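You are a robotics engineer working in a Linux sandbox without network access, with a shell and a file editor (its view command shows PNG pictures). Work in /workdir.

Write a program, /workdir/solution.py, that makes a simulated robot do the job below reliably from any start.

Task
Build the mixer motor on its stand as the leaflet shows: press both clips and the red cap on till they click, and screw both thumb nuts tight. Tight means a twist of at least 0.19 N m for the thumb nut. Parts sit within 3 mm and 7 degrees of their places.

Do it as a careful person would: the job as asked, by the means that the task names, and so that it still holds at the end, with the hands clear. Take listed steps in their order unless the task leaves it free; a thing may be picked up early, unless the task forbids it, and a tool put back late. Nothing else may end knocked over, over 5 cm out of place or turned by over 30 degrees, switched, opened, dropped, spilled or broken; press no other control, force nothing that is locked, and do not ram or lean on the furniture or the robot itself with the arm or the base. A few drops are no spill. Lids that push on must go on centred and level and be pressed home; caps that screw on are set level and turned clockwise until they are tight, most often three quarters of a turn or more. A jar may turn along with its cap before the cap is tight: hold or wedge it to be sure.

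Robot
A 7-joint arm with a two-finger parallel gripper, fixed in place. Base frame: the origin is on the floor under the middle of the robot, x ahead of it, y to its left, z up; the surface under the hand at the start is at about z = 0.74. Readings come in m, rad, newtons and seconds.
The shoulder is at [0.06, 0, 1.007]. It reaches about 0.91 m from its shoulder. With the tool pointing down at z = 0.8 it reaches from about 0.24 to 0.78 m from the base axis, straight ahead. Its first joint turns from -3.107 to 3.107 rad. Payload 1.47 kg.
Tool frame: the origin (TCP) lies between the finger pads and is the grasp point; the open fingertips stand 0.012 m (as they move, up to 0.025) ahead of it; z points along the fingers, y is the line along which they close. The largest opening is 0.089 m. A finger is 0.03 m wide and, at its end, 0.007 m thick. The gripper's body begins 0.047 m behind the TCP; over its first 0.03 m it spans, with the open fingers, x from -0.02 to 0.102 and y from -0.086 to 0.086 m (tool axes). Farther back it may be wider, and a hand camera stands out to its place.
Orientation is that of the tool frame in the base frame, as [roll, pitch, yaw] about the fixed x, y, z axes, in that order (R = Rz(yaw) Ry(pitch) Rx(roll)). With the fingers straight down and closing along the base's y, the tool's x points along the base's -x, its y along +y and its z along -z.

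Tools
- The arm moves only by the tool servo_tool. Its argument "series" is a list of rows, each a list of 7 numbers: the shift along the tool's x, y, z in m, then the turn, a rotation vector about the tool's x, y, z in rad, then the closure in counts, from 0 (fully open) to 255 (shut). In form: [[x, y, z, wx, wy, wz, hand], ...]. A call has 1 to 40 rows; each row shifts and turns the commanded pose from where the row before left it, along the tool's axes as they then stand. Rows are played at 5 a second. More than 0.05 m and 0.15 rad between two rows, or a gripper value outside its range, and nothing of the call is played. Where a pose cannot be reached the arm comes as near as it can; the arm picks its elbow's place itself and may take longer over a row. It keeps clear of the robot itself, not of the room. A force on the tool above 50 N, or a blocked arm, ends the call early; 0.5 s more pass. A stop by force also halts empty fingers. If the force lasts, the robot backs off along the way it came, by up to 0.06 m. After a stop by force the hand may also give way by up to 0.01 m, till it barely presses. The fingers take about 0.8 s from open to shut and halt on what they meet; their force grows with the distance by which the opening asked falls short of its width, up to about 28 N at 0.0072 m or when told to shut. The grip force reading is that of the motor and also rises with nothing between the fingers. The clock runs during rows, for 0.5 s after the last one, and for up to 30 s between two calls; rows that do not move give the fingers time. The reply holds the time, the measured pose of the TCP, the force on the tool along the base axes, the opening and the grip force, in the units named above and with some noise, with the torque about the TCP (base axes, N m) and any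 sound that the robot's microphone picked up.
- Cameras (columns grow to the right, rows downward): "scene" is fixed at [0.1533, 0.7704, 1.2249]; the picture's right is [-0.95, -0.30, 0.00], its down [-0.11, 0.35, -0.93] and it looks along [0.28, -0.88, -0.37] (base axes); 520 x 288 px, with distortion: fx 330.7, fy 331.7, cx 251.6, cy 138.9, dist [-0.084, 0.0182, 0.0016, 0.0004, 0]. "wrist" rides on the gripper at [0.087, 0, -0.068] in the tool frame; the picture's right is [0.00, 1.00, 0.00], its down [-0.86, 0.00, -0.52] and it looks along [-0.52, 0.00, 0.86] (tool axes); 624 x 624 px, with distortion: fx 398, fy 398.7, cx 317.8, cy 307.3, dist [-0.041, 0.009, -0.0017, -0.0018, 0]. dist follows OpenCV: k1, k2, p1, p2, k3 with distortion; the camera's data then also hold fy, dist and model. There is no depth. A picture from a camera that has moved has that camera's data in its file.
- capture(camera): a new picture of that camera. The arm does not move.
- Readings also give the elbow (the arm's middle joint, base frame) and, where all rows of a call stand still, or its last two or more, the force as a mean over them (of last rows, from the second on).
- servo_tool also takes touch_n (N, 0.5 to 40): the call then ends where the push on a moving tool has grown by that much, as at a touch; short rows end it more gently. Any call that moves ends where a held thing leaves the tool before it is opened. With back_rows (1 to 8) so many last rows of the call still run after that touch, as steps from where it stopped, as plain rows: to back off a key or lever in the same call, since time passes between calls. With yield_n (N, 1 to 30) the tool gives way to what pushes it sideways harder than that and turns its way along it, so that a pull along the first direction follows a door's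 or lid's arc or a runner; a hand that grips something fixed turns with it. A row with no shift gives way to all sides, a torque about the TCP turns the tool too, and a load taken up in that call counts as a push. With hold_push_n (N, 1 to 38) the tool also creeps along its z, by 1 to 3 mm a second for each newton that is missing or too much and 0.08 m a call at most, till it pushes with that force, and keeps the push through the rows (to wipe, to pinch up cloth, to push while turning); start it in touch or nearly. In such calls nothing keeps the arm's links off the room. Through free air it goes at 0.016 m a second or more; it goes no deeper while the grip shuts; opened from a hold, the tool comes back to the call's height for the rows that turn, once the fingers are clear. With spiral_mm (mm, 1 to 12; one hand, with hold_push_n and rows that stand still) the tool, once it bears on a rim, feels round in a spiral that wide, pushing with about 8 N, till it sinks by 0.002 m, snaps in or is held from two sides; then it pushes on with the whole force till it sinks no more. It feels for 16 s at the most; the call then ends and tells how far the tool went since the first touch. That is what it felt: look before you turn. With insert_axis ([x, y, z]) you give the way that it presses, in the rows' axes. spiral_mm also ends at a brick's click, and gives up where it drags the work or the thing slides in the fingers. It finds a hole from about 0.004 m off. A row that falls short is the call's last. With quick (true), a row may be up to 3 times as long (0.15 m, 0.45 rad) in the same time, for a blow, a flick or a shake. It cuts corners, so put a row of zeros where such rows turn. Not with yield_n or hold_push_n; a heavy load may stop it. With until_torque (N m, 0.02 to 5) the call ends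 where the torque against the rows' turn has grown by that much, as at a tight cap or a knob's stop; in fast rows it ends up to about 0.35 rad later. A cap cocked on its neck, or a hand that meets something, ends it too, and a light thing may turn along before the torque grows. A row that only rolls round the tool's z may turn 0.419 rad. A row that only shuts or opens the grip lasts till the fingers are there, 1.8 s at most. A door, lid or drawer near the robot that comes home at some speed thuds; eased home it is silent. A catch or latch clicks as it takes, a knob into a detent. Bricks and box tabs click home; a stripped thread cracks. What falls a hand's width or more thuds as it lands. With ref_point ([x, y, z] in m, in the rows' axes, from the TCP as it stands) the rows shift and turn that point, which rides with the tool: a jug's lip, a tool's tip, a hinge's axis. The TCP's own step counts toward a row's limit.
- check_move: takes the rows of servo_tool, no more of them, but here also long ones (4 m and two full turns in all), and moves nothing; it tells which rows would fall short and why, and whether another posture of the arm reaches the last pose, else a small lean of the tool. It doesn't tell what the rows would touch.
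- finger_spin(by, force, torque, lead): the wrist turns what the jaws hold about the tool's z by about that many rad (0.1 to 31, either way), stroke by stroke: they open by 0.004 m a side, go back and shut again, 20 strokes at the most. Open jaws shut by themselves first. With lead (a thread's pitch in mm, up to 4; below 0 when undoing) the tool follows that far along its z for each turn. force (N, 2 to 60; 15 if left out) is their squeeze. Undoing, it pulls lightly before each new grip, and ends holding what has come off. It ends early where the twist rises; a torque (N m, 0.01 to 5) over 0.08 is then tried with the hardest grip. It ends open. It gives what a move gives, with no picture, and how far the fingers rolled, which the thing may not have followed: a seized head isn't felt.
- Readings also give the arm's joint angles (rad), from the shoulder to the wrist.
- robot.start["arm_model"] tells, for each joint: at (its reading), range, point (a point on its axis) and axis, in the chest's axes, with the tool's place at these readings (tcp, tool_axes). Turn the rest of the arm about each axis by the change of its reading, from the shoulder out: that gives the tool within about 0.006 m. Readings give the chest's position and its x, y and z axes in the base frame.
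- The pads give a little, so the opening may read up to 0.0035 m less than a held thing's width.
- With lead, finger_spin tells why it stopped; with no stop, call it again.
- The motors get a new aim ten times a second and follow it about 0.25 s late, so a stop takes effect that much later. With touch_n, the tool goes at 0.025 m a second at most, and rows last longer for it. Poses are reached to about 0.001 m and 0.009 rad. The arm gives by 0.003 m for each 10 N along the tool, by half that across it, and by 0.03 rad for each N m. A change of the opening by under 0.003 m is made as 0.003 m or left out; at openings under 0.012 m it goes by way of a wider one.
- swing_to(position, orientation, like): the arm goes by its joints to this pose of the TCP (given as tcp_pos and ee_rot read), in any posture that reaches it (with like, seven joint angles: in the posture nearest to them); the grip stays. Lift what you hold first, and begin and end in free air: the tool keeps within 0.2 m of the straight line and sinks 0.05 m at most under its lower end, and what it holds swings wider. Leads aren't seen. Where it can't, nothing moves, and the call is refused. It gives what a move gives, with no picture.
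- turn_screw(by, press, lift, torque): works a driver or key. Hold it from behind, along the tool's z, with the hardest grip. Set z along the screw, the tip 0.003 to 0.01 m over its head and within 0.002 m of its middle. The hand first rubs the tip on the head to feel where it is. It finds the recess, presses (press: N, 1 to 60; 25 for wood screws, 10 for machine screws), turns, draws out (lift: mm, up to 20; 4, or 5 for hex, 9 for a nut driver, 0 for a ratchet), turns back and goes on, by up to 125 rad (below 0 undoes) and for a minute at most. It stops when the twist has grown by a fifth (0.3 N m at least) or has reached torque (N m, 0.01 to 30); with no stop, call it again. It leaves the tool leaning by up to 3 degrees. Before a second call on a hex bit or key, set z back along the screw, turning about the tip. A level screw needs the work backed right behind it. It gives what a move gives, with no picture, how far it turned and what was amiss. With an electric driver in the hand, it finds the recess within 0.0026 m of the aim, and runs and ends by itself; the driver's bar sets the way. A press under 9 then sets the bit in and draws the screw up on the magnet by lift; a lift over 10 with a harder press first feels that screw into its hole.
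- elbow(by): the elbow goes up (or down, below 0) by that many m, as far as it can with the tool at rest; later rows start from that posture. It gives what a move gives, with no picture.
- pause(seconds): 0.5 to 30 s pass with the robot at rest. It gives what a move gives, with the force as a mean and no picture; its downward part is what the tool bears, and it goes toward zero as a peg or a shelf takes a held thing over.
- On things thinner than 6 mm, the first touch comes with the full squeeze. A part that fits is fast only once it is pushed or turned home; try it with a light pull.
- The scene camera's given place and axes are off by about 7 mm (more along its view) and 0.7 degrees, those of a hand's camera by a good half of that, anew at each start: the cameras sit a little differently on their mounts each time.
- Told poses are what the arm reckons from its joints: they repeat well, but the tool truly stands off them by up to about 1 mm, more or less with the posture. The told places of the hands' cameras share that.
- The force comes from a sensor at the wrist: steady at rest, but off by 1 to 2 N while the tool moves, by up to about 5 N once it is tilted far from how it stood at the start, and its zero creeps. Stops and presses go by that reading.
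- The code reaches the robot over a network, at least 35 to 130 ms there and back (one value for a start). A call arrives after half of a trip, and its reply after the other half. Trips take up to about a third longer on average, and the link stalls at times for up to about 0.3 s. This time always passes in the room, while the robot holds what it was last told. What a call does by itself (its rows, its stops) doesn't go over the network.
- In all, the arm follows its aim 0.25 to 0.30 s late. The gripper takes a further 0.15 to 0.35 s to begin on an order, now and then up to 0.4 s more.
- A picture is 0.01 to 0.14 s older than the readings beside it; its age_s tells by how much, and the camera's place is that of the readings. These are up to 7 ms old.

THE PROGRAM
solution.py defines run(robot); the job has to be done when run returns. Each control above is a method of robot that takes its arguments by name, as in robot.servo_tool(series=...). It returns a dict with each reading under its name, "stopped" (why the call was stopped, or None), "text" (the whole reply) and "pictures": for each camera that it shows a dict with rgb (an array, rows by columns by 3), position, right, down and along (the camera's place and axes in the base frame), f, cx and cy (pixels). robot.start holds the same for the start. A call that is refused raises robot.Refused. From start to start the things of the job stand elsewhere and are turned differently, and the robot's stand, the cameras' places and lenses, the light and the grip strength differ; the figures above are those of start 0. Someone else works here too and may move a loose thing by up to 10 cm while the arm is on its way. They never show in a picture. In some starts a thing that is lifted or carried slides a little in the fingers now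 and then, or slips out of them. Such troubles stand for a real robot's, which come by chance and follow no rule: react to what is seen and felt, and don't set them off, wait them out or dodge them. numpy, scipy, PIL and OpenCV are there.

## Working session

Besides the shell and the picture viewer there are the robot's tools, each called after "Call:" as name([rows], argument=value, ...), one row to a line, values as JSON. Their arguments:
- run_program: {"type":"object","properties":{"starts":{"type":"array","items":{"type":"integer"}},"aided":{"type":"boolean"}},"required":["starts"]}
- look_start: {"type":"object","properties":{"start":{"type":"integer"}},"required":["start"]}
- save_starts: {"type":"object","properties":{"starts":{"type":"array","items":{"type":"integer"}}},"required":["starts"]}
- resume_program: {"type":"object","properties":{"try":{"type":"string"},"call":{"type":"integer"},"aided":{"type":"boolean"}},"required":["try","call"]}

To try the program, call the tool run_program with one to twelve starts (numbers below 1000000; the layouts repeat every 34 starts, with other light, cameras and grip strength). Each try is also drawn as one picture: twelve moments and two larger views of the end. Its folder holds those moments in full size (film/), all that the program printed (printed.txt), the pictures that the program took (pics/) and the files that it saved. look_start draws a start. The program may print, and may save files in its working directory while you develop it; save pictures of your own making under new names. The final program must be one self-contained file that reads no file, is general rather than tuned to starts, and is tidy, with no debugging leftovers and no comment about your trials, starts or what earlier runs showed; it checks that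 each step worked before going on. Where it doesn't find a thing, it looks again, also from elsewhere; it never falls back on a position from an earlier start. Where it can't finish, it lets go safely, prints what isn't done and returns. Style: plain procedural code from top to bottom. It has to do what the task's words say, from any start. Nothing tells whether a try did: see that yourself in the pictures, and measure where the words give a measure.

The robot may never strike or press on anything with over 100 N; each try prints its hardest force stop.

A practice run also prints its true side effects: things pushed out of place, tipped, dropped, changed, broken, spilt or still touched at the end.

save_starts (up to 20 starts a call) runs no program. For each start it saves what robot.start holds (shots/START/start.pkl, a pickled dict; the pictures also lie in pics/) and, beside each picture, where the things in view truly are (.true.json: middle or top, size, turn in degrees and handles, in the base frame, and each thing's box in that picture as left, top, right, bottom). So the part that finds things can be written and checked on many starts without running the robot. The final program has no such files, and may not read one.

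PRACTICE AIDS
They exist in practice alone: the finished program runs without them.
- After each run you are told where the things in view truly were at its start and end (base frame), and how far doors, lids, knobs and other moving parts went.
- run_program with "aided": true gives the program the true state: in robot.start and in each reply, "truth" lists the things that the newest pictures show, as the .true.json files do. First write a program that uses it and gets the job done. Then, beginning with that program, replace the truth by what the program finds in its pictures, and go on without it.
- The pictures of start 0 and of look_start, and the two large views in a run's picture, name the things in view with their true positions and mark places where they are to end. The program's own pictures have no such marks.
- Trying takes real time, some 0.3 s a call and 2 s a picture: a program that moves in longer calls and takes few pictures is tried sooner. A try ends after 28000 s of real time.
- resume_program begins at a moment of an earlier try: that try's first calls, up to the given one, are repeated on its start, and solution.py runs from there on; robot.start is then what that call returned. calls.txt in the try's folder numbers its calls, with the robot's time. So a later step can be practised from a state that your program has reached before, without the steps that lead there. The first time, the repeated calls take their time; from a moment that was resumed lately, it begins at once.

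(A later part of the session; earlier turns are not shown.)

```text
                                                                                                                                                                                                                                                                                                                                                                                                                                                                                                                                                                                                                                                                                                                                                                                                                                                                                                                                                                                                                                                                                                                                                                                                                                                                                                                                                                                                                                                                                                                                                                                                                                                                                                                                                                                                                                                                                                                                                                                                                                                                                                                                                                                                                                                                                                                                                                                                                           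                                                                                                                                                                       .

start 61: the program ran to its end; ended at 937 s after 495 calls; force stops 0; side effects: none; picture: runs/024_start61/film.png
truly, at the start (base frame, m): motor bearing middle [0.587, 0.121, 0.744], turned 18.0 degrees; motor bearing middle [0.342, 0.419, 0.753], turned -118.0 degrees; mixer armature middle [0.503, 0.424, 0.81], turned -138.0 degrees; air baffle middle [0.462, 0.194, 0.755], turned -120.0 degrees; wound stator middle [0.603, 0.231, 0.767], turned 137.0 degrees; insulating collar middle [0.659, 0.009, 0.749], turned 163.0 degrees; brush plate middle [0.782, 0.133, 0.746], turned -50.0 degrees; motor brush middle [0.411, 0.343, 0.748], turned 144.0 degrees; copper choke middle [0.221, 0.482, 0.758], turned -122.0 degrees; motor brush middle [0.336, 0.708, 0.748], turned -130.0 degrees; copper choke middle [0.354, 0.648, 0.749], turned -27.0 degrees; bearing bridge middle [0.86, 0.225, 0.757], turned 99.0 degrees; brush clip middle [0.242, 0.556, 0.755], turned -174.0 degrees; thumb nut middle [0.267, 0.51, 0.763], turned 73.0 degrees; brush clip middle [0.411, 0.623, 0.746], turned 180.0 degrees; thumb nut middle [0.284, 0.569, 0.763], turned -134.0 degrees
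truly, at the end (base frame, m): mixer armature middle [0.516, 0.34, 0.817], turned -138.0 degrees; air baffle middle [0.516, 0.34, 0.777], turned -45.0 degrees; wound stator middle [0.517, 0.34, 0.81], turned 135.0 degrees; insulating collar middle [0.517, 0.34, 0.837], turned 135.0 degrees; brush plate middle [0.517, 0.34, 0.852], turned -45.0 degrees; bearing bridge middle [0.517, 0.339, 0.867], turned 135.0 degrees; brush clip middle [0.531, 0.355, 0.863], turned -45.0 degrees; thumb nut middle [0.489, 0.366, 0.892], turned 42.0 degrees; brush clip middle [0.502, 0.325, 0.863], turned 135.0 degrees; thumb nut middle [0.543, 0.313, 0.892], turned -161.0 degrees; bearing cap middle [0.517, 0.339, 0.885], turned -59.0 degrees; motor leaflet middle [0.662, 0.467, 0.873], turned -44.0 degrees; motor parts board middle [0.318, 0.488, 0.753], turned -45.0 degrees
                                                                                                                                                                                                                                                                                                                                                                                                                                                                                                                                                                                                                                                                                                                                                                                                                                                                                                                                                                                                                                                                                                                                                                                                                                                                                                                                                                                                                                                                                                                                                                                     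                                                                                                                                                                                                                                                                                                                                                                                                                                                                                                                                                                                                                                                                                                                                                                                                                                                                                                                                                                                                             .

start 62: the program ran to its end; ended at 444 s after 291 calls; force stops 0; side effects: none; picture: runs/024_start62/film.png
truly, at the start (base frame, m): motor bearing middle [0.537, 0.089, 0.744], turned 179.0 degrees; motor bearing middle [0.187, 0.367, 0.753], turned -111.0 degrees; mixer armature middle [0.252, 0.21, 0.81], turned 21.0 degrees; air baffle middle [0.513, -0.004, 0.755], turned -55.0 degrees; wound stator middle [0.438, 0.134, 0.767], turned -165.0 degrees; insulating collar middle [0.697, -0.076, 0.749], turned 26.0 degrees; brush plate middle [0.637, 0.059, 0.746], turned 96.0 degrees; motor brush middle [0.563, 0.157, 0.754], turned -135.0 degrees; copper choke middle [0.512, 0.24, 0.755], turned 38.0 degrees; motor brush middle [0.355, 0.156, 0.748], turned -180.0 degrees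; copper choke middle [0.261, 0.445, 0.758], turned 95.0 degrees; bearing bridge middle [0.834, 0.022, 0.757], turned 120.0 degrees; brush clip middle [0.345, 0.111, 0.746], turned -50.0 degrees; thumb nut middle [0.46, 0.288, 0.754], turned -158.0 degrees; brush clip middle [0.478, 0.517, 0.746], turned -30.0 degrees; thumb nut middle [0.329, 0.235, 0.763], turned 125.0 degrees
truly, at the end (base frame, m): motor bearing middle [0.187, 0.367, 0.753], turned -111.0 degrees; mixer armature middle [0.516, 0.198, 0.817], turned 21.0 degrees; air baffle middle [0.516, 0.198, 0.777], turned -45.0 degrees; wound stator middle [0.517, 0.198, 0.81], turned 135.0 degrees; insulating collar middle [0.517, 0.198, 0.837], turned -45.0 degrees; brush plate middle [0.517, 0.198, 0.852], turned 135.0 degrees; motor brush middle [0.563, 0.157, 0.754], turned -135.0 degrees; copper choke middle [0.525, 0.236, 0.755], turned 49.0 degrees; motor brush middle [0.355, 0.156, 0.748], turned -180.0 degrees; copper choke middle [0.501, 0.214, 0.86], turned 94.0 degrees; bearing bridge middle [0.834, 0.022, 0.757], turned 120.0 degrees; brush clip middle [0.345, 0.111, 0.746], turned -50.0 degrees; thumb nut middle [0.46, 0.288, 0.754], turned -158.0 degrees; brush clip middle [0.478, 0.517, 0.746], turned -30.0 degrees; thumb nut middle [0.329, 0.235, 0.763], turned 125.0 degrees; bearing cap middle [0.366, 0.295, 0.756], turned -19.0 degrees
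                                                                                                                                                                                                                                                                                                                                                                                                                                                                                                                                                                                                                                                                                                                                                                                                                                                                                                                                                                                                                                                                                                                                                                                                                                                                                                                                                                                                                                                                                                                                                                                                                                                                                                                                                                                                                                                                                                                                                                                                                                                                                                                                                                                                                                                                                                                                                                                                                                                                                                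                                                                                                  .

start 63: the program ran to its end; ended at 1128 s after 598 calls; force stops 0; side effects: none; picture: runs/024_start63/film.png
truly, at the start (base frame, m): motor bearing middle [0.173, 0.447, 0.744], turned 165.0 degrees; motor bearing middle [0.408, 0.165, 0.744], turned -17.0 degrees; mixer armature middle [0.27, 0.457, 0.819], turned 151.0 degrees; air baffle middle [0.581, -0.009, 0.755], turned -167.0 degrees; wound stator middle [0.616, 0.133, 0.767], turned -137.0 degrees; insulating collar middle [0.67, 0.053, 0.749], turned 135.0 degrees; brush plate middle [0.465, 0.097, 0.746], turned 160.0 degrees; motor brush middle [0.508, 0.484, 0.748], turned -5.0 degrees; copper choke middle [0.229, 0.247, 0.749], turned 46.0 degrees; motor brush middle [0.345, 0.125, 0.748], turned 8.0 degrees; copper choke middle [0.218, 0.3, 0.758], turned 43.0 degrees; bearing bridge middle [0.816, -0.029, 0.757], turned 139.0 degrees; brush clip middle [0.419, 0.369, 0.755], turned -174.0 degrees; thumb nut middle [0.598, 0.238, 0.758], turned -118.0 degrees; brush clip middle [0.129, 0.39, 0.746], turned 83.0 degrees; thumb nut middle [0.168, 0.354, 0.763], turned -78.0 degrees
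truly, at the end (base frame, m): mixer armature middle [0.516, 0.198, 0.817], turned 147.0 degrees; air baffle middle [0.516, 0.197, 0.777], turned 135.0 degrees; wound stator middle [0.517, 0.198, 0.81], turned 135.0 degrees; insulating collar middle [0.516, 0.198, 0.837], turned 135.0 degrees; brush plate middle [0.517, 0.198, 0.852], turned 135.0 degrees; motor brush middle [0.502, 0.184, 0.859], turned -45.0 degrees; bearing bridge middle [0.517, 0.198, 0.867], turned 135.0 degrees; brush clip middle [0.502, 0.183, 0.863], turned 134.0 degrees; thumb nut middle [0.489, 0.225, 0.892], turned -137.0 degrees; brush clip middle [0.532, 0.213, 0.863], turned 135.0 degrees; thumb nut middle [0.543, 0.171, 0.892], turned -107.0 degrees; bearing cap middle [0.517, 0.198, 0.885], turned 119.0 degrees; motor leaflet middle [0.678, 0.314, 0.873], turned -45.0 degrees; motor parts board middle [0.318, 0.347, 0.753], turned -45.0 degrees
                                                                                                                                                                                                                                                                                                                                                                                                                                                                                                                                                                                                                                                                                                                                                                                                                                                                                                                                                                                                                                                                                                                                                                                                                                                                                                                                                                                                                                                                                                               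                                                                                                                                                                                                                                                                                                                                                                                                                                                                                                                                                                                                                                                                                                                                                                                                                                                                                                                                                                                                                                                                                   .

start 64: the program ran to its end; ended at 1044 s after 577 calls; force stops 0; side effects: none; picture: runs/024_start64/film.png
truly, at the start (base frame, m): motor bearing middle [0.601, 0.259, 0.748], turned -61.0 degrees; motor bearing middle [0.301, 0.322, 0.753], turned 115.0 degrees; mixer armature middle [0.462, 0.316, 0.81], turned 20.0 degrees; air baffle middle [0.522, 0.076, 0.755], turned 11.0 degrees; wound stator middle [0.625, 0.121, 0.767], turned -46.0 degrees; insulating collar middle [0.656, -0.061, 0.749], turned 87.0 degrees; brush plate middle [0.746, 0.011, 0.746], turned -30.0 degrees; motor brush middle [0.36, 0.577, 0.748], turned 130.0 degrees; copper choke middle [0.366, 0.305, 0.745], turned 42.0 degrees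; motor brush middle [0.299, 0.508, 0.757], turned -55.0 degrees; bearing bridge middle [0.869, 0.096, 0.757], turned -105.0 degrees; brush clip middle [0.19, 0.469, 0.755], turned -110.0 degrees; thumb nut middle [0.23, 0.394, 0.763], turned 155.0 degrees; brush clip middle [0.127, 0.411, 0.746], turned -94.0 degrees; thumb nut middle [0.328, 0.45, 0.763], turned -21.0 degrees; bearing cap middle [0.371, 0.215, 0.747], turned 179.0 degrees
truly, at the end (base frame, m): air baffle middle [0.516, 0.269, 0.777], turned -45.0 degrees; wound stator middle [0.517, 0.269, 0.81], turned -45.0 degrees; insulating collar middle [0.516, 0.269, 0.837], turned 135.0 degrees; brush plate middle [0.517, 0.269, 0.852], turned -45.0 degrees; motor brush middle [0.502, 0.254, 0.859], turned -45.0 degrees; bearing bridge middle [0.516, 0.268, 0.867], turned -45.0 degrees; brush clip middle [0.502, 0.254, 0.863], turned -45.0 degrees; thumb nut middle [0.543, 0.242, 0.892], turned 124.0 degrees; brush clip middle [0.532, 0.284, 0.863], turned -45.0 degrees; thumb nut middle [0.489, 0.296, 0.892], turned -56.0 degrees; bearing cap middle [0.516, 0.268, 0.885], turned 180.0 degrees; motor leaflet middle [0.664, 0.388, 0.873], turned -45.0 degrees; motor parts board middle [0.293, 0.428, 0.753], turned -47.0 degrees
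                                                                                                                                                                                                                                                                                                                                                                                                                                                                                                                                                                                                                                                                                                                                                                                                                                                                                                                                                                                                                                                                                                                                                                                                                                                                                                                                                                                                                                                                                                                                                                                                                                                                                                                                                                                                                                                                                                                                                                                                                                                                                                                                                                                                                                                                                                                                                                                                                                                                                                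                                                                                                  .

start 65: the program ran to its end; ended at 770 s after 568 calls; force stops 0; side effects: none; picture: runs/024_start65/film.png
truly, at the start (base frame, m): motor bearing middle [0.472, 0.245, 0.744], turned 103.0 degrees; motor bearing middle [0.414, 0.472, 0.753], turned 5.0 degrees; mixer armature middle [0.233, 0.452, 0.81], turned 103.0 degrees; air baffle middle [0.608, 0.145, 0.755], turned 113.0 degrees; wound stator middle [0.752, 0.204, 0.767], turned 46.0 degrees; insulating collar middle [0.718, 0.057, 0.749], turned -65.0 degrees; brush plate middle [0.826, -0.001, 0.746], turned -40.0 degrees; motor brush middle [0.46, 0.6, 0.744], turned 174.0 degrees; copper choke middle [0.607, 0.592, 0.749], turned -56.0 degrees; motor brush middle [0.59, 0.42, 0.748], turned -164.0 degrees; copper choke middle [0.493, 0.317, 0.745], turned -138.0 degrees; bearing bridge middle [0.896, 0.161, 0.757], turned -124.0 degrees; brush clip middle [0.341, 0.349, 0.746], turned -131.0 degrees; thumb nut middle [0.552, 0.231, 0.754], turned 32.0 degrees; brush clip middle [0.393, 0.55, 0.755], turned -176.0 degrees; thumb nut middle [0.363, 0.423, 0.763], turned 122.0 degrees
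truly, at the end (base frame, m): motor bearing middle [0.414, 0.472, 0.753], turned 5.0 degrees; mixer armature middle [0.622, 0.304, 0.817], turned 103.0 degrees; air baffle middle [0.623, 0.304, 0.777], turned -45.0 degrees; wound stator middle [0.622, 0.304, 0.81], turned 135.0 degrees; insulating collar middle [0.623, 0.304, 0.837], turned -45.0 degrees; brush plate middle [0.623, 0.304, 0.852], turned -45.0 degrees; motor brush middle [0.46, 0.6, 0.744], turned 174.0 degrees; motor brush middle [0.59, 0.42, 0.748], turned -164.0 degrees; copper choke middle [0.608, 0.319, 0.86], turned -132.0 degrees; bearing bridge middle [0.896, 0.161, 0.757], turned -124.0 degrees; brush clip middle [0.341, 0.349, 0.746], turned -131.0 degrees; thumb nut middle [0.552, 0.231, 0.754], turned 32.0 degrees; brush clip middle [0.393, 0.55, 0.755], turned -176.0 degrees; thumb nut middle [0.363, 0.423, 0.763], turned 122.0 degrees; bearing cap middle [0.481, 0.633, 0.747], turned -61.0 degrees; motor leaflet middle [0.77, 0.423, 0.873], turned -45.0 degrees
                                                                                                                                                                                                                                                                                                                                                                                                                                                                                                                                                                                                                                                                                                                                                                                                                                                                                                                                                                                                                                                                                                                                                                                                                                                                                                                                                                                          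                                                                                                                                                                                                                                                                                                                                                                                                                                                                                                                                                                                                                                                                                                                                                                                                                                                                                                                                                                                                                                                                                                                                                                                                        .

start 38: the program ran to its end; ended at 959 s after 510 calls; force stops 0; side effects: none; picture: runs/024_start38/film.png
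truly, at the start (base frame, m): motor bearing middle [0.525, 0.2, 0.75], turned -38.0 degrees; motor bearing middle [0.459, 0.158, 0.744], turned 134.0 degrees; mixer armature middle [0.149, 0.395, 0.81], turned 168.0 degrees; air baffle middle [0.392, 0.205, 0.755], turned 86.0 degrees; wound stator middle [0.55, 0.117, 0.767], turned -118.0 degrees; insulating collar middle [0.632, -0.004, 0.749], turned 163.0 degrees; brush plate middle [0.747, 0.058, 0.746], turned 151.0 degrees; motor brush middle [0.591, 0.196, 0.748], turned -54.0 degrees; copper choke middle [0.235, 0.291, 0.749], turned -119.0 degrees; bearing bridge middle [0.847, 0.181, 0.757], turned -151.0 degrees; brush clip middle [0.311, 0.325, 0.755], turned 118.0 degrees; thumb nut middle [0.432, 0.354, 0.763], turned -97.0 degrees; brush clip middle [0.496, 0.361, 0.746], turned -137.0 degrees; thumb nut middle [0.446, 0.607, 0.754], turned 116.0 degrees; bearing cap middle [0.33, 0.456, 0.756], turned 28.0 degrees
truly, at the end (base frame, m): mixer armature middle [0.516, 0.269, 0.817], turned 168.0 degrees; air baffle middle [0.516, 0.268, 0.777], turned -45.0 degrees; wound stator middle [0.516, 0.268, 0.81], turned -45.0 degrees; insulating collar middle [0.517, 0.269, 0.837], turned 135.0 degrees; brush plate middle [0.517, 0.269, 0.852], turned 135.0 degrees; motor brush middle [0.502, 0.255, 0.859], turned -45.0 degrees; motor brush middle [0.531, 0.284, 0.859], turned -45.0 degrees; bearing bridge middle [0.516, 0.268, 0.867], turned 135.0 degrees; brush clip middle [0.531, 0.284, 0.863], turned 135.0 degrees; thumb nut middle [0.489, 0.296, 0.892], turned -130.0 degrees; brush clip middle [0.502, 0.254, 0.863], turned 135.0 degrees; thumb nut middle [0.543, 0.242, 0.892], turned 86.0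 degrees; bearing cap middle [0.516, 0.268, 0.885], turned 13.0 degrees; motor leaflet middle [0.664, 0.388, 0.873], turned -45.0 degrees; motor parts board middle [0.318, 0.417, 0.753], turned -45.0 degrees
                                                                                                                                                                                                                                                                                                                                                                                                                                                                                                                                                                                                                                                                                                                                                                                                                                                                                                                                                                                                                                                                                                                                                                                                                                                                                                                                                                                                                                                                                                                                                                                                                                                                                                                                                                                                                                                                                                                                                                                                                                                                                                                                                                                                                                                                                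                                                                                                                                                                                                                                                                                                                  .

start 43: the program ran to its end; ended at 1022 s after 489 calls; force stops 0; side effects: none; picture: runs/024_start43/film.png
truly, at the start (base frame, m): motor bearing middle [0.381, -0.127, 0.744], turned 85.0 degrees; motor bearing middle [0.471, -0.319, 0.744], turned 115.0 degrees; mixer armature middle [0.385, 0.067, 0.81], turned -153.0 degrees; air baffle middle [0.454, -0.138, 0.755], turned 108.0 degrees; wound stator middle [0.561, -0.329, 0.767], turned -115.0 degrees; insulating collar middle [0.469, -0.515, 0.749], turned -119.0 degrees; brush plate middle [0.593, -0.515, 0.746], turned 45.0 degrees; motor brush middle [0.598, 0.126, 0.757], turned 107.0 degrees; copper choke middle [0.391, 0.144, 0.749], turned -21.0 degrees; motor brush middle [0.54, -0.12, 0.754], turned -31.0 degrees; copper choke middle [0.55, 0.228, 0.749], turned 154.0 degrees; bearing bridge middle [0.711, -0.499, 0.757], turned -128.0 degrees; brush clip middle [0.505, 0.096, 0.755], turned -81.0 degrees; thumb nut middle [0.514, 0.04, 0.763], turned -96.0 degrees; brush clip middle [0.478, -0.37, 0.746], turned -140.0 degrees; thumb nut middle [0.766, 0.065, 0.754], turned 19.0 degrees
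truly, at the end (base frame, m): mixer armature middle [0.555, -0.175, 0.817], turned -153.0 degrees; air baffle middle [0.555, -0.175, 0.777], turned 90.0 degrees; wound stator middle [0.556, -0.175, 0.81], turned -90.0 degrees; insulating collar middle [0.555, -0.175, 0.837], turned -90.0 degrees; brush plate middle [0.555, -0.175, 0.852], turned 90.0 degrees; motor brush middle [0.576, -0.175, 0.859], turned 90.0 degrees; motor brush middle [0.534, -0.175, 0.859], turned 90.0 degrees; bearing bridge middle [0.555, -0.175, 0.867], turned -90.0 degrees; brush clip middle [0.576, -0.175, 0.863], turned -90.0 degrees; thumb nut middle [0.555, -0.137, 0.892], turned -128.0 degrees; brush clip middle [0.534, -0.175, 0.863], turned -90.0 degrees; thumb nut middle [0.555, -0.213, 0.892], turned 24.0 degrees; bearing cap middle [0.555, -0.175, 0.885], turned -135.0 degrees; motor leaflet middle [0.749, -0.203, 0.873], turned -90.0 degrees; motor parts board middle [0.52, 0.07, 0.753], turned -90.0 degrees
                                                                                                                                                                                                                                                                                                                                                                                                                                                                                                                                                                                                                                                                                                                                                                                                                                                                                                                                                                                                                                                                                                                                                                                                                                                                                                                                                                                                                                       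                                                                                                                                                                                                                                                                                                                                                                                                                                                                                                                                                                                                                                                                                                                                                                                                                                                                                                                                                                                                                                                                                                                                                           .

start 53: the program ran to its end; ended at 1324 s after 695 calls; force stops 0; side effects: none; picture: runs/024_start53/film.png
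truly, at the start (base frame, m): motor bearing middle [0.49, 0.506, 0.744], turned -170.0 degrees; motor bearing middle [0.148, 0.307, 0.744], turned 176.0 degrees; mixer armature middle [0.359, 0.176, 0.81], turned 153.0 degrees; air baffle middle [0.588, -0.015, 0.755], turned 154.0 degrees; wound stator middle [0.48, 0.132, 0.767], turned -164.0 degrees; insulating collar middle [0.618, 0.101, 0.749], turned 137.0 degrees; brush plate middle [0.792, -0.024, 0.746], turned -20.0 degrees; motor brush middle [0.137, 0.397, 0.748], turned -67.0 degrees; copper choke middle [0.109, 0.364, 0.749], turned -144.0 degrees; motor brush middle [0.55, 0.223, 0.754], turned -179.0 degrees; copper choke middle [0.42, 0.242, 0.745], turned -112.0 degrees; bearing bridge middle [0.647, -0.113, 0.757], turned -148.0 degrees; brush clip middle [0.269, 0.175, 0.746], turned 174.0 degrees; thumb nut middle [0.264, 0.545, 0.754], turned 146.0 degrees; brush clip middle [0.383, 0.085, 0.746], turned -32.0 degrees; thumb nut middle [0.32, 0.31, 0.763], turned 65.0 degrees
truly, at the end (base frame, m): mixer armature middle [0.516, 0.198, 0.817], turned 153.0 degrees; air baffle middle [0.516, 0.198, 0.777], turned -45.0 degrees; wound stator middle [0.516, 0.198, 0.81], turned -45.0 degrees; insulating collar middle [0.516, 0.198, 0.837], turned 135.0 degrees; brush plate middle [0.517, 0.198, 0.852], turned -45.0 degrees; motor brush middle [0.531, 0.213, 0.859], turned -45.0 degrees; bearing bridge middle [0.516, 0.198, 0.867], turned 135.0 degrees; brush clip middle [0.531, 0.213, 0.863], turned 135.0 degrees; thumb nut middle [0.543, 0.171, 0.892], turned 164.0 degrees; brush clip middle [0.502, 0.184, 0.863], turned -45.0 degrees; thumb nut middle [0.489, 0.225, 0.892], turned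 37.0 degrees; bearing cap middle [0.516, 0.198, 0.885], turned -125.0 degrees; motor leaflet middle [0.664, 0.317, 0.873], turned -45.0 degrees; motor parts board middle [0.318, 0.346, 0.753], turned -45.0 degrees
                                                                                                                                                                                                                                                                                                                                                                                                                                                                                                                                                                                                                                                                                                                                                                                                                                                                                                                                                                                                                                                                                                                                                                                                                                                                                                                                                                                                                                                                                                                                                                                                                                                                                                                                                                                                                                                                                                                                                                                                                                                                                                                                                                                                                                                                         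                                                                                                                                                                                                                                                                                                                         .

start 55: the program ran to its end; ended at 1184 s after 645 calls; force stops 0; side effects: none; picture: runs/024_start55/film.png
truly, at the start (base frame, m): motor bearing middle [0.179, 0.351, 0.744], turned -21.0 degrees; motor bearing middle [0.334, 0.339, 0.753], turned 160.0 degrees; mixer armature middle [0.436, 0.397, 0.819], turned -177.0 degrees; air baffle middle [0.495, 0.101, 0.755], turned 51.0 degrees; wound stator middle [0.625, 0.156, 0.767], turned -6.0 degrees; insulating collar middle [0.646, -0.076, 0.749], turned 58.0 degrees; brush plate middle [0.739, -0.027, 0.746], turned -42.0 degrees; motor brush middle [0.285, 0.559, 0.748], turned 83.0 degrees; copper choke middle [0.298, 0.355, 0.758], turned -123.0 degrees; motor brush middle [0.47, 0.189, 0.748], turned 35.0 degrees; copper choke middle [0.319, 0.433, 0.758], turned 33.0 degrees; bearing bridge middle [0.685, 0.063, 0.757], turned -153.0 degrees; brush clip middle [0.398, 0.2, 0.746], turned 113.0 degrees; thumb nut middle [0.211, 0.454, 0.754], turned 130.0 degrees; brush clip middle [0.394, 0.153, 0.746], turned 50.0 degrees; thumb nut middle [0.482, 0.309, 0.758], turned 171.0 degrees
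truly, at the end (base frame, m): mixer armature middle [0.552, 0.234, 0.817], turned -177.0 degrees; air baffle middle [0.551, 0.233, 0.777], turned 135.0 degrees; wound stator middle [0.552, 0.233, 0.81], turned -45.0 degrees; insulating collar middle [0.552, 0.233, 0.837], turned 135.0 degrees; brush plate middle [0.552, 0.233, 0.852], turned -45.0 degrees; motor brush middle [0.567, 0.248, 0.859], turned 134.0 degrees; motor brush middle [0.537, 0.219, 0.859], turned 135.0 degrees; bearing bridge middle [0.551, 0.233, 0.867], turned 135.0 degrees; brush clip middle [0.567, 0.248, 0.863], turned -45.0 degrees; thumb nut middle [0.578, 0.206, 0.892], turned 109.0 degrees; brush clip middle [0.537, 0.219, 0.863], turned 135.0 degrees; thumb nut middle [0.525, 0.26, 0.892], turned -43.0 degrees; bearing cap middle [0.551, 0.233, 0.885], turned -34.0 degrees; motor leaflet middle [0.699, 0.353, 0.873], turned -45.0 degrees; motor parts board middle [0.354, 0.382, 0.753], turned -45.0 degrees
                                                                                                                                                                                                                                                                                                                                                                                                                                                                                                                                                                                                                                                                                                                                                                                                                                                                                                                                                                                                                                                                                                                                                                                                                                                                                                                                                                                                                                                 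                                                                                                                                                                                                                                                                                                                                                                                                                                                                                                                                                                                                                                                                                                                                                                                                                                                                                                                                                                                                                                                                                                                                                 .
```

```bash
cd /workdir; W=1100 python sm.py 024 | sed 's/?\[[0-9]*\] REFUSED swing_to it found no way there; nothing moved/REF/g; s/spin[0-9]*z[0-9]* //g; s/resync@[0-9]*:[^]]*\] [0-9.]*//g; s/yield@[0-9]*:\(-\|0\.\)[0-9. ]*//g' | grep .
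```

```text
024_start38 [] |6 choke@170 insp@194:0.46/0.57 T[-0.1, 1.5, 1.4] |7 choke@194 !the choke is no longer where it was. choke@209 |10 clip@279 pressT16 |11 clip@317 pressT16 |14 cap@399 pressT10 |15 nut@431 |16 nut@456>rest nut@479 END 17 958s 
024_start43 [] |10 clip@257 pressT16 |11 clip@293 pressT15 |14 cap@375 pressT12 |15 nut@408 |16 nut@434>rest REF nut@457 END 17 1022s 
024_start53 [] brush@21>rest(c15 L0>0) ~thud !the brush has slipped. |0 beari@47(c16 L50>50) !the bearing is no longer where it was.  beari@67 |3 stato@141 hold[0.28, 0.49, 1.33, -0.22, 0.29, 1.21, -4.02] |6 choke@217>rest choke@238(c16 L60>30) REF |8 brush@288>rest(c16 L60>30) REF brush@311 |9 brush@336 hold ... as slipped. beari@477(c13 L2>2) beari@485>rest(c24 L55>54) REF !the bearing has slipped. beari@510 insp@534:0.75/0.75 T[0.3, -0.5, 0.5, 180.0] |14 cap@534 F pressT11 |15 nut@566 |16 nut@591>rest(c15 L50>40) !no free way for the arm. nut@619>rest(c15 L50>40) nut@638>rest REF nut@662 END 17 1324s 
024_start55 [] nut@21>rest(c14 L31>33) |0 beari@42 lift@62:34.92 !there is no room for the hand to set the beari beari@79 !the bearing is no longer where it was. beari@94 |4 colla@193 yield@212:58.01 hold[0.32, 0.56, 0.05, -0.01, 0.02, -5.14, -0.01] yield@218:45.37 spiral@219:[-0.14 -0.56 0.67] |5 plate@224 yield@245:1.96  |6 choke@251 insp@274:0.49/0.6 T[-1.9, 0.3, 0.8] |7 choke@274 yield@293:6.41  |10 clip@355>rest(c14 L50>40) clip@376 pressT13 |11 clip@411>rest(c14 L55>35) clip@435 pressT15 |12 bridg@472 yield@490:1.39   |14 cap@519 yield@540:3.66  yield@546:3.46  spiral@547:[-0.68 -2.82 0.06] pressT9 |15 nut@562>rest REF nut@586 |16 nut@614 END 17 1184s 
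024_start58 [] |0 beari@27(c13 L25>2) |1 armat@54 |5 plate@149 yield@170:2.69  insp@176:0.51/0.65 T[-0.2, 0.4, 0.8] |9 brush@247 |10 clip@274 pressT15 |11 clip@309 pressT16 |14 cap@392 pressT11 |15 nut@424>rest nut@447 |16 nut@475 END 17 939s 
024_start59 [] nut@23>rest |3 stato@123 !the stator is no longer where it was. stato@135 |9 brush@275 brush@281>rest(c13 L55>35) brush@302 yield@322:6.76  insp@336:0.75/0.73 T[0.2, 0.4, 1.3, 180.0] |10 clip@336(c13 L45>45) REF REF pressT15 |11 clip@381 pressT17 |14 cap@467 pressT11 |15 nut@499 |16 nut@527 END 17 1021s 
024_start60 [] |1 armat@46 !the armature has slipped. armat@68(c17 L40>59) hold[0.38, 0.39, -0.43, 0.1, -0.07, -0.2, -0.41] insp@98:0.4/0.42 T[0.1, -0.4, 0.6] |2 baffl@98 hold[0.38, 0.51, -0.37, -0.11, -0.27, -0.44, -5.5] |4 colla@149 yield@169:1.24  |5 plate@174 yield@193:2.79  |7 choke@222>rest choke@241(c16 L60>30) insp@267:0.28/0.67 T[-0.2, -0.5, 1.4] pressF13 |8 brush@286>rest brush@305 |10 clip@352 pressT14 |11 clip@389 pressT15 |13 beari@447 !a pose is out of reach. beari@454 |14 cap@478 pressF24 pressT11 |15 nut@535>rest(c15 L60>30) REF nut@557>rest REF nut@579 |16 nut@607 END 17 1113s 
024_start61 [] |5 plate@141 yield@163:2.53  |9 brush@238>rest brush@258 |10 clip@282 pressT15 |11 clip@320 pressT15 |12 bridg@358 yield@377:1.87  |14 cap@405 pressT13 |15 nut@441 |16 nut@466 END 17 937s 
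024_start62 [] |5 plate@139 yield@159:2.57  insp@164:0.5/0.66 T[-2.6, 0.7, -0.5] |6 choke@164 !the choke was not gripped as planned. choke@190 |7 !no way was found to take the choke. END 7 444s 
024_start63 [] nut@21>rest |0 beari@43 insp@71:0.77/0.77 T[-53.8, -99.8, -16.1] |1 armat@71 yield@91:2.54  insp@96:0.53/0.53 T[-357.6, 9.7, 2.1] |2 baffl@96 !the air baffle is no longer where it was. baffl@110 insp@133:0.7/0.72 T[191.6, -100.9, -22.1] |3 stato@133 insp@159:0.66/0.66 T[116.1, 24.4, -43.1] |4 colla@159 insp@182:0.81/0.81 T[210.9, 5.8, -88.1] |5 plate@182 insp@206:0.63/0.64 T[34.6, -107.7, -105.8] |6 choke@206 insp@229:0.55/0.55 T[-217.0, -168.0, -110.1] |7 choke@229 insp@252:0.59/0.6 T[-260.0, -168.0, -110.1] |8 brush@252 yield@271:7.02  yie ... 285>rest brush@308 insp@332:0.78/0.81 T[-70.2, -193.2, -110.1] |10 clip@332 pressT15 insp@368:0.67/0.67 T[-190.0, 74.5, -107.6] |11 clip@368 pressT16 insp@403:0.63/0.66 T[-190.0, 30.5, -107.6] |12 bridg@403 insp@426:0.68/0.68 T[372.2, 50.8, -109.6] |13 beari@426 insp@449:0.75/0.76 T[-53.8, -99.8, -137.6] |14 cap@449 pressT11 |15 nut@480>rest(c15 L50>40) !the thumb nut has slipped. nut@498>rest(c15 L50>40) nut@518>rest nut@539 |16 nut@568 END 17 1128s 
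024_start64 [] |0 beari@21>rest beari@41 |3 stato@114 |5 plate@162 yield@181:2.53  choke@224(c16 L60>30) insp@250:0.64/0.65 T[0.5, -0.2, 1.0, 180.0] |10 clip@320 pressT14 |11 clip@356>rest(c22 L40>50) clip@376>rest(c14 L30>60) clip@397 pressF24 |14 cap@489 pressT9 |15 nut@522 |16 nut@547 END 17 1044s 
024_start65 [] choke@25>rest(c19 L45>45) |2 baffl@97 hold[0.46, 0.62, 0.86, -0.04, -0.17, -0.46, 4.63] |3 stato@120 |4 colla@149 |5 plate@175 yield@194:1.06   |7 choke@227>rest(c16 L45>45) !the choke is no longer where it was. !the choke was not found. choke@452>rest(c18 L50>50) !the choke is no longer where it was. !the choke was not found. END 7 770s 
```

```bash
cd /workdir && f(){ awk "/checkpoint $2 /{f=1} f" runs/024_start$1/printed.txt | head -$3 | tr -s ' ' | cut -c1-150; echo; }; head -16 runs/024_start62/printed.txt | grep -E "choke|brush " | cut -c1-150; f 62 6 24; grep -E "choke" runs/024_start65/printed.txt | head -3 | cut -c1-150; f 65 7 22
```

```text
[21 29s] find brush plate [0.73] [[184.0, -13.0, 7.0]]
[21 29s] find brush [0.78 0.66] [[-85.0, -144.0, 8.0], [63.0, 4.0, 14.0]]
[21 29s] find choke [0.64 0.75] [[-33.0, 27.0, 15.0], [-355.0, -6.0, 19.0]]
== checkpoint 6 at call 164
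[164 233s] PLAN choke 11.56 w 10.6 lean 20 20 lift 0.0 seat
[168 243s] refit 0.78 [1.18 0. ] [-31.74 26.64 15.01] 0.0 T[-2.8,0.2,-0.8]
[174 249s] refit 0.72 [1.74 0.9 ] [-33.41 26.93 16.81] 0.9 T[-1.1,-0.1,-2.6]
 [177] servo_tool {'stopped in row 1': 'the held thing left the tool; the commanded pose is now the measured one'}
[177 252s] grip 0.0 10.6 23.6 [ 0.6 0. -0.1] [ 0.6 -0.2 0.17]
Trying again: the choke was not gripped as planned.
[190 267s] find choke [0.7] [[-21.0, 33.0, 15.0]]
[190 267s] PLAN choke 2.12 w 10.6 lean 0 0 lift 0.0 seat
[195 280s] refit 0.71 [0.38 0. ] [-355.11 -5.83 18.56] 0.0 T[-1.7,-0.7,-1.3]
[198 282s] refit 0.68 [0.37 0. ] [-355.26 -5.66 18.56] 0.0 T[-1.6,-0.9,-1.3]
[201 286s] grip 10.8 10.6 28.0 [ 0.5 0.1 -0.3] [ 0.03 -0.24 0.08]
[208 292s] hold 0.56 0.0 [-0.5 -0.05 -0.16] [ 0.03 -0.02] T[-1.,-0.6,-1.7] tilt1
[208 292s] host 0.49 [-0.52 0.5 0.04] -0.08
[210 295s] set 1.87 True [-0.36 -0.11] [-22.43 0.44 111.91]
[215 298s] host 0.63 [-0.16 0.58 1.3 ] -0.0
[215 298s] inspect 0.55 0.57 [ 0.18 -0.17 0.41] 1.08 true T[-2.3,0.7,0.2]
== checkpoint 7 at call 215
Trying again: no way was found to take the choke.
[225 324s] find choke [0.67] [[-21.0, 33.0, 15.0]]
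Trying again: no way was found to take the choke.
[249 367s] find choke [0.69] [[-21.0, 33.0, 15.0]]
Trying again: no way was found to take the choke.
[272 409s] find choke [0.68] [[-21.0, 33.0, 15.0]]

[25 33s] find choke [0.76 0.   0.57] [[-101.0, -83.0, 6.0], [-214.0, 193.0, 9.0]]
[25 33s] PLAN choke 18.71 w 10.6 lean 45 45 lift 4.7 [-174.   -112.     27.37]
[200 294s] PLAN choke 2.15 w 10.6 lean 0 0 lift 0.0 seat
== checkpoint 7 at call 227
[227 326s] PLAN choke 16.15 w 10.6 lean 45 45 lift 0.0 [ 154. -160. 0.]
[233 342s] refit 0.49 [0.77 0. ] [-214.22 193.83 9. ] 0.0 T[-0.9,-1.2,-0.5]
[236 344s] refit 0.38 [0.83 0. ] [-214.19 193.96 8.95] 0.0 T[-0.9,-1.3,-0.5]
Trying again: the choke is no longer where it was.
[248 362s] find choke [0. 0.11 0. 0.18 0. ] []
[262 376s] find choke [0.12 0.25 0.3 0.18 0. ] []
[272 394s] find choke [0.12 0.18 0. 0.24 0.08] []
[301 425s] find choke [0.44 0.23 0.24 0.14 0.18] [[-214.0, 193.0, 11.0]]
[309 436s] find choke [0. 0.37 0.15 0.21 0.23] []
[335 464s] find choke [0. 0. 0.14 0.43 0.15] [[-214.0, 193.0, 9.0]]
[345 479s] find choke [0. 0.3 0.16 0.04 0. ] []
Trying again: the choke was not found.
[363 499s] find choke [0.51 0.26 0.19 0.18 0.15] [[-214.0, 193.0, 9.0]]
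[381 530s] find choke [0. 0.1 0.18 0.26 0.29] []
[409 560s] find choke [0. 0.21 0.2 0.2 0.1 ] []
[434 591s] find choke [0. 0.09 0.16 0.21 0.15] []
Trying again: the choke was not found.
[452 611s] find choke [0.17 0.55] [[-213.0, 193.0, 9.0]]
[452 611s] PLAN choke 17.64 w 10.6 lean 50 50 lift 0.0 [ 154. -160. 0.]
[458 630s] refit 0.46 [0.88 0. ] [-214.27 193.64 9. ] 0.0 T[-0.8,-1.,-0.5]
[461 632s] refit 0.38 [0.94 0. ] [-214.33 193.65 8.98] 0.0 T[-0.8,-1.,-0.5]
```

```bash
cd /workdir && ls && wc -l src/*.py
```

```text
__pycache__
cal_test.py
data.py
dev.py
devlib.py
ed.py
exp_main.py
export.py
lg.py
lib.py
lying.py
m1.py
m2.py
m3.py
m4.py
measure.py
mk.sh
offline.py
offline2.py
pics
pr.sh
recal.py
resume.txt
runs
see.py
shots
sm.py
solution.py
src
start0
t1.py
t10.py
t11.py
t12.py
t13.py
t14.py
t15.py
t16.py
t17.py
t18.py
t19.py
t2.py
t20.py
t21.py
t22.py
t23.py
t24.py
t25.py
t26.py
t27.py
t28.py
t29.py
t3.py
t30.py
t31.py
t32.py
t33.py
t34.py
t35.py
t36.py
t37.py
t38.py
t4.py
t5.py
t6.py
t7.py
t8.py
t9.py
tmp
tools.py
why.py
  186 src/10_geometry.py
  158 src/20_models.py
  185 src/30_vision.py
  299 src/40_arm.py
  257 src/45_find.py
  202 src/50_look.py
  280 src/60_plan.py
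  321 src/70_handle.py
  102 src/80_main.py
 1990 total
```

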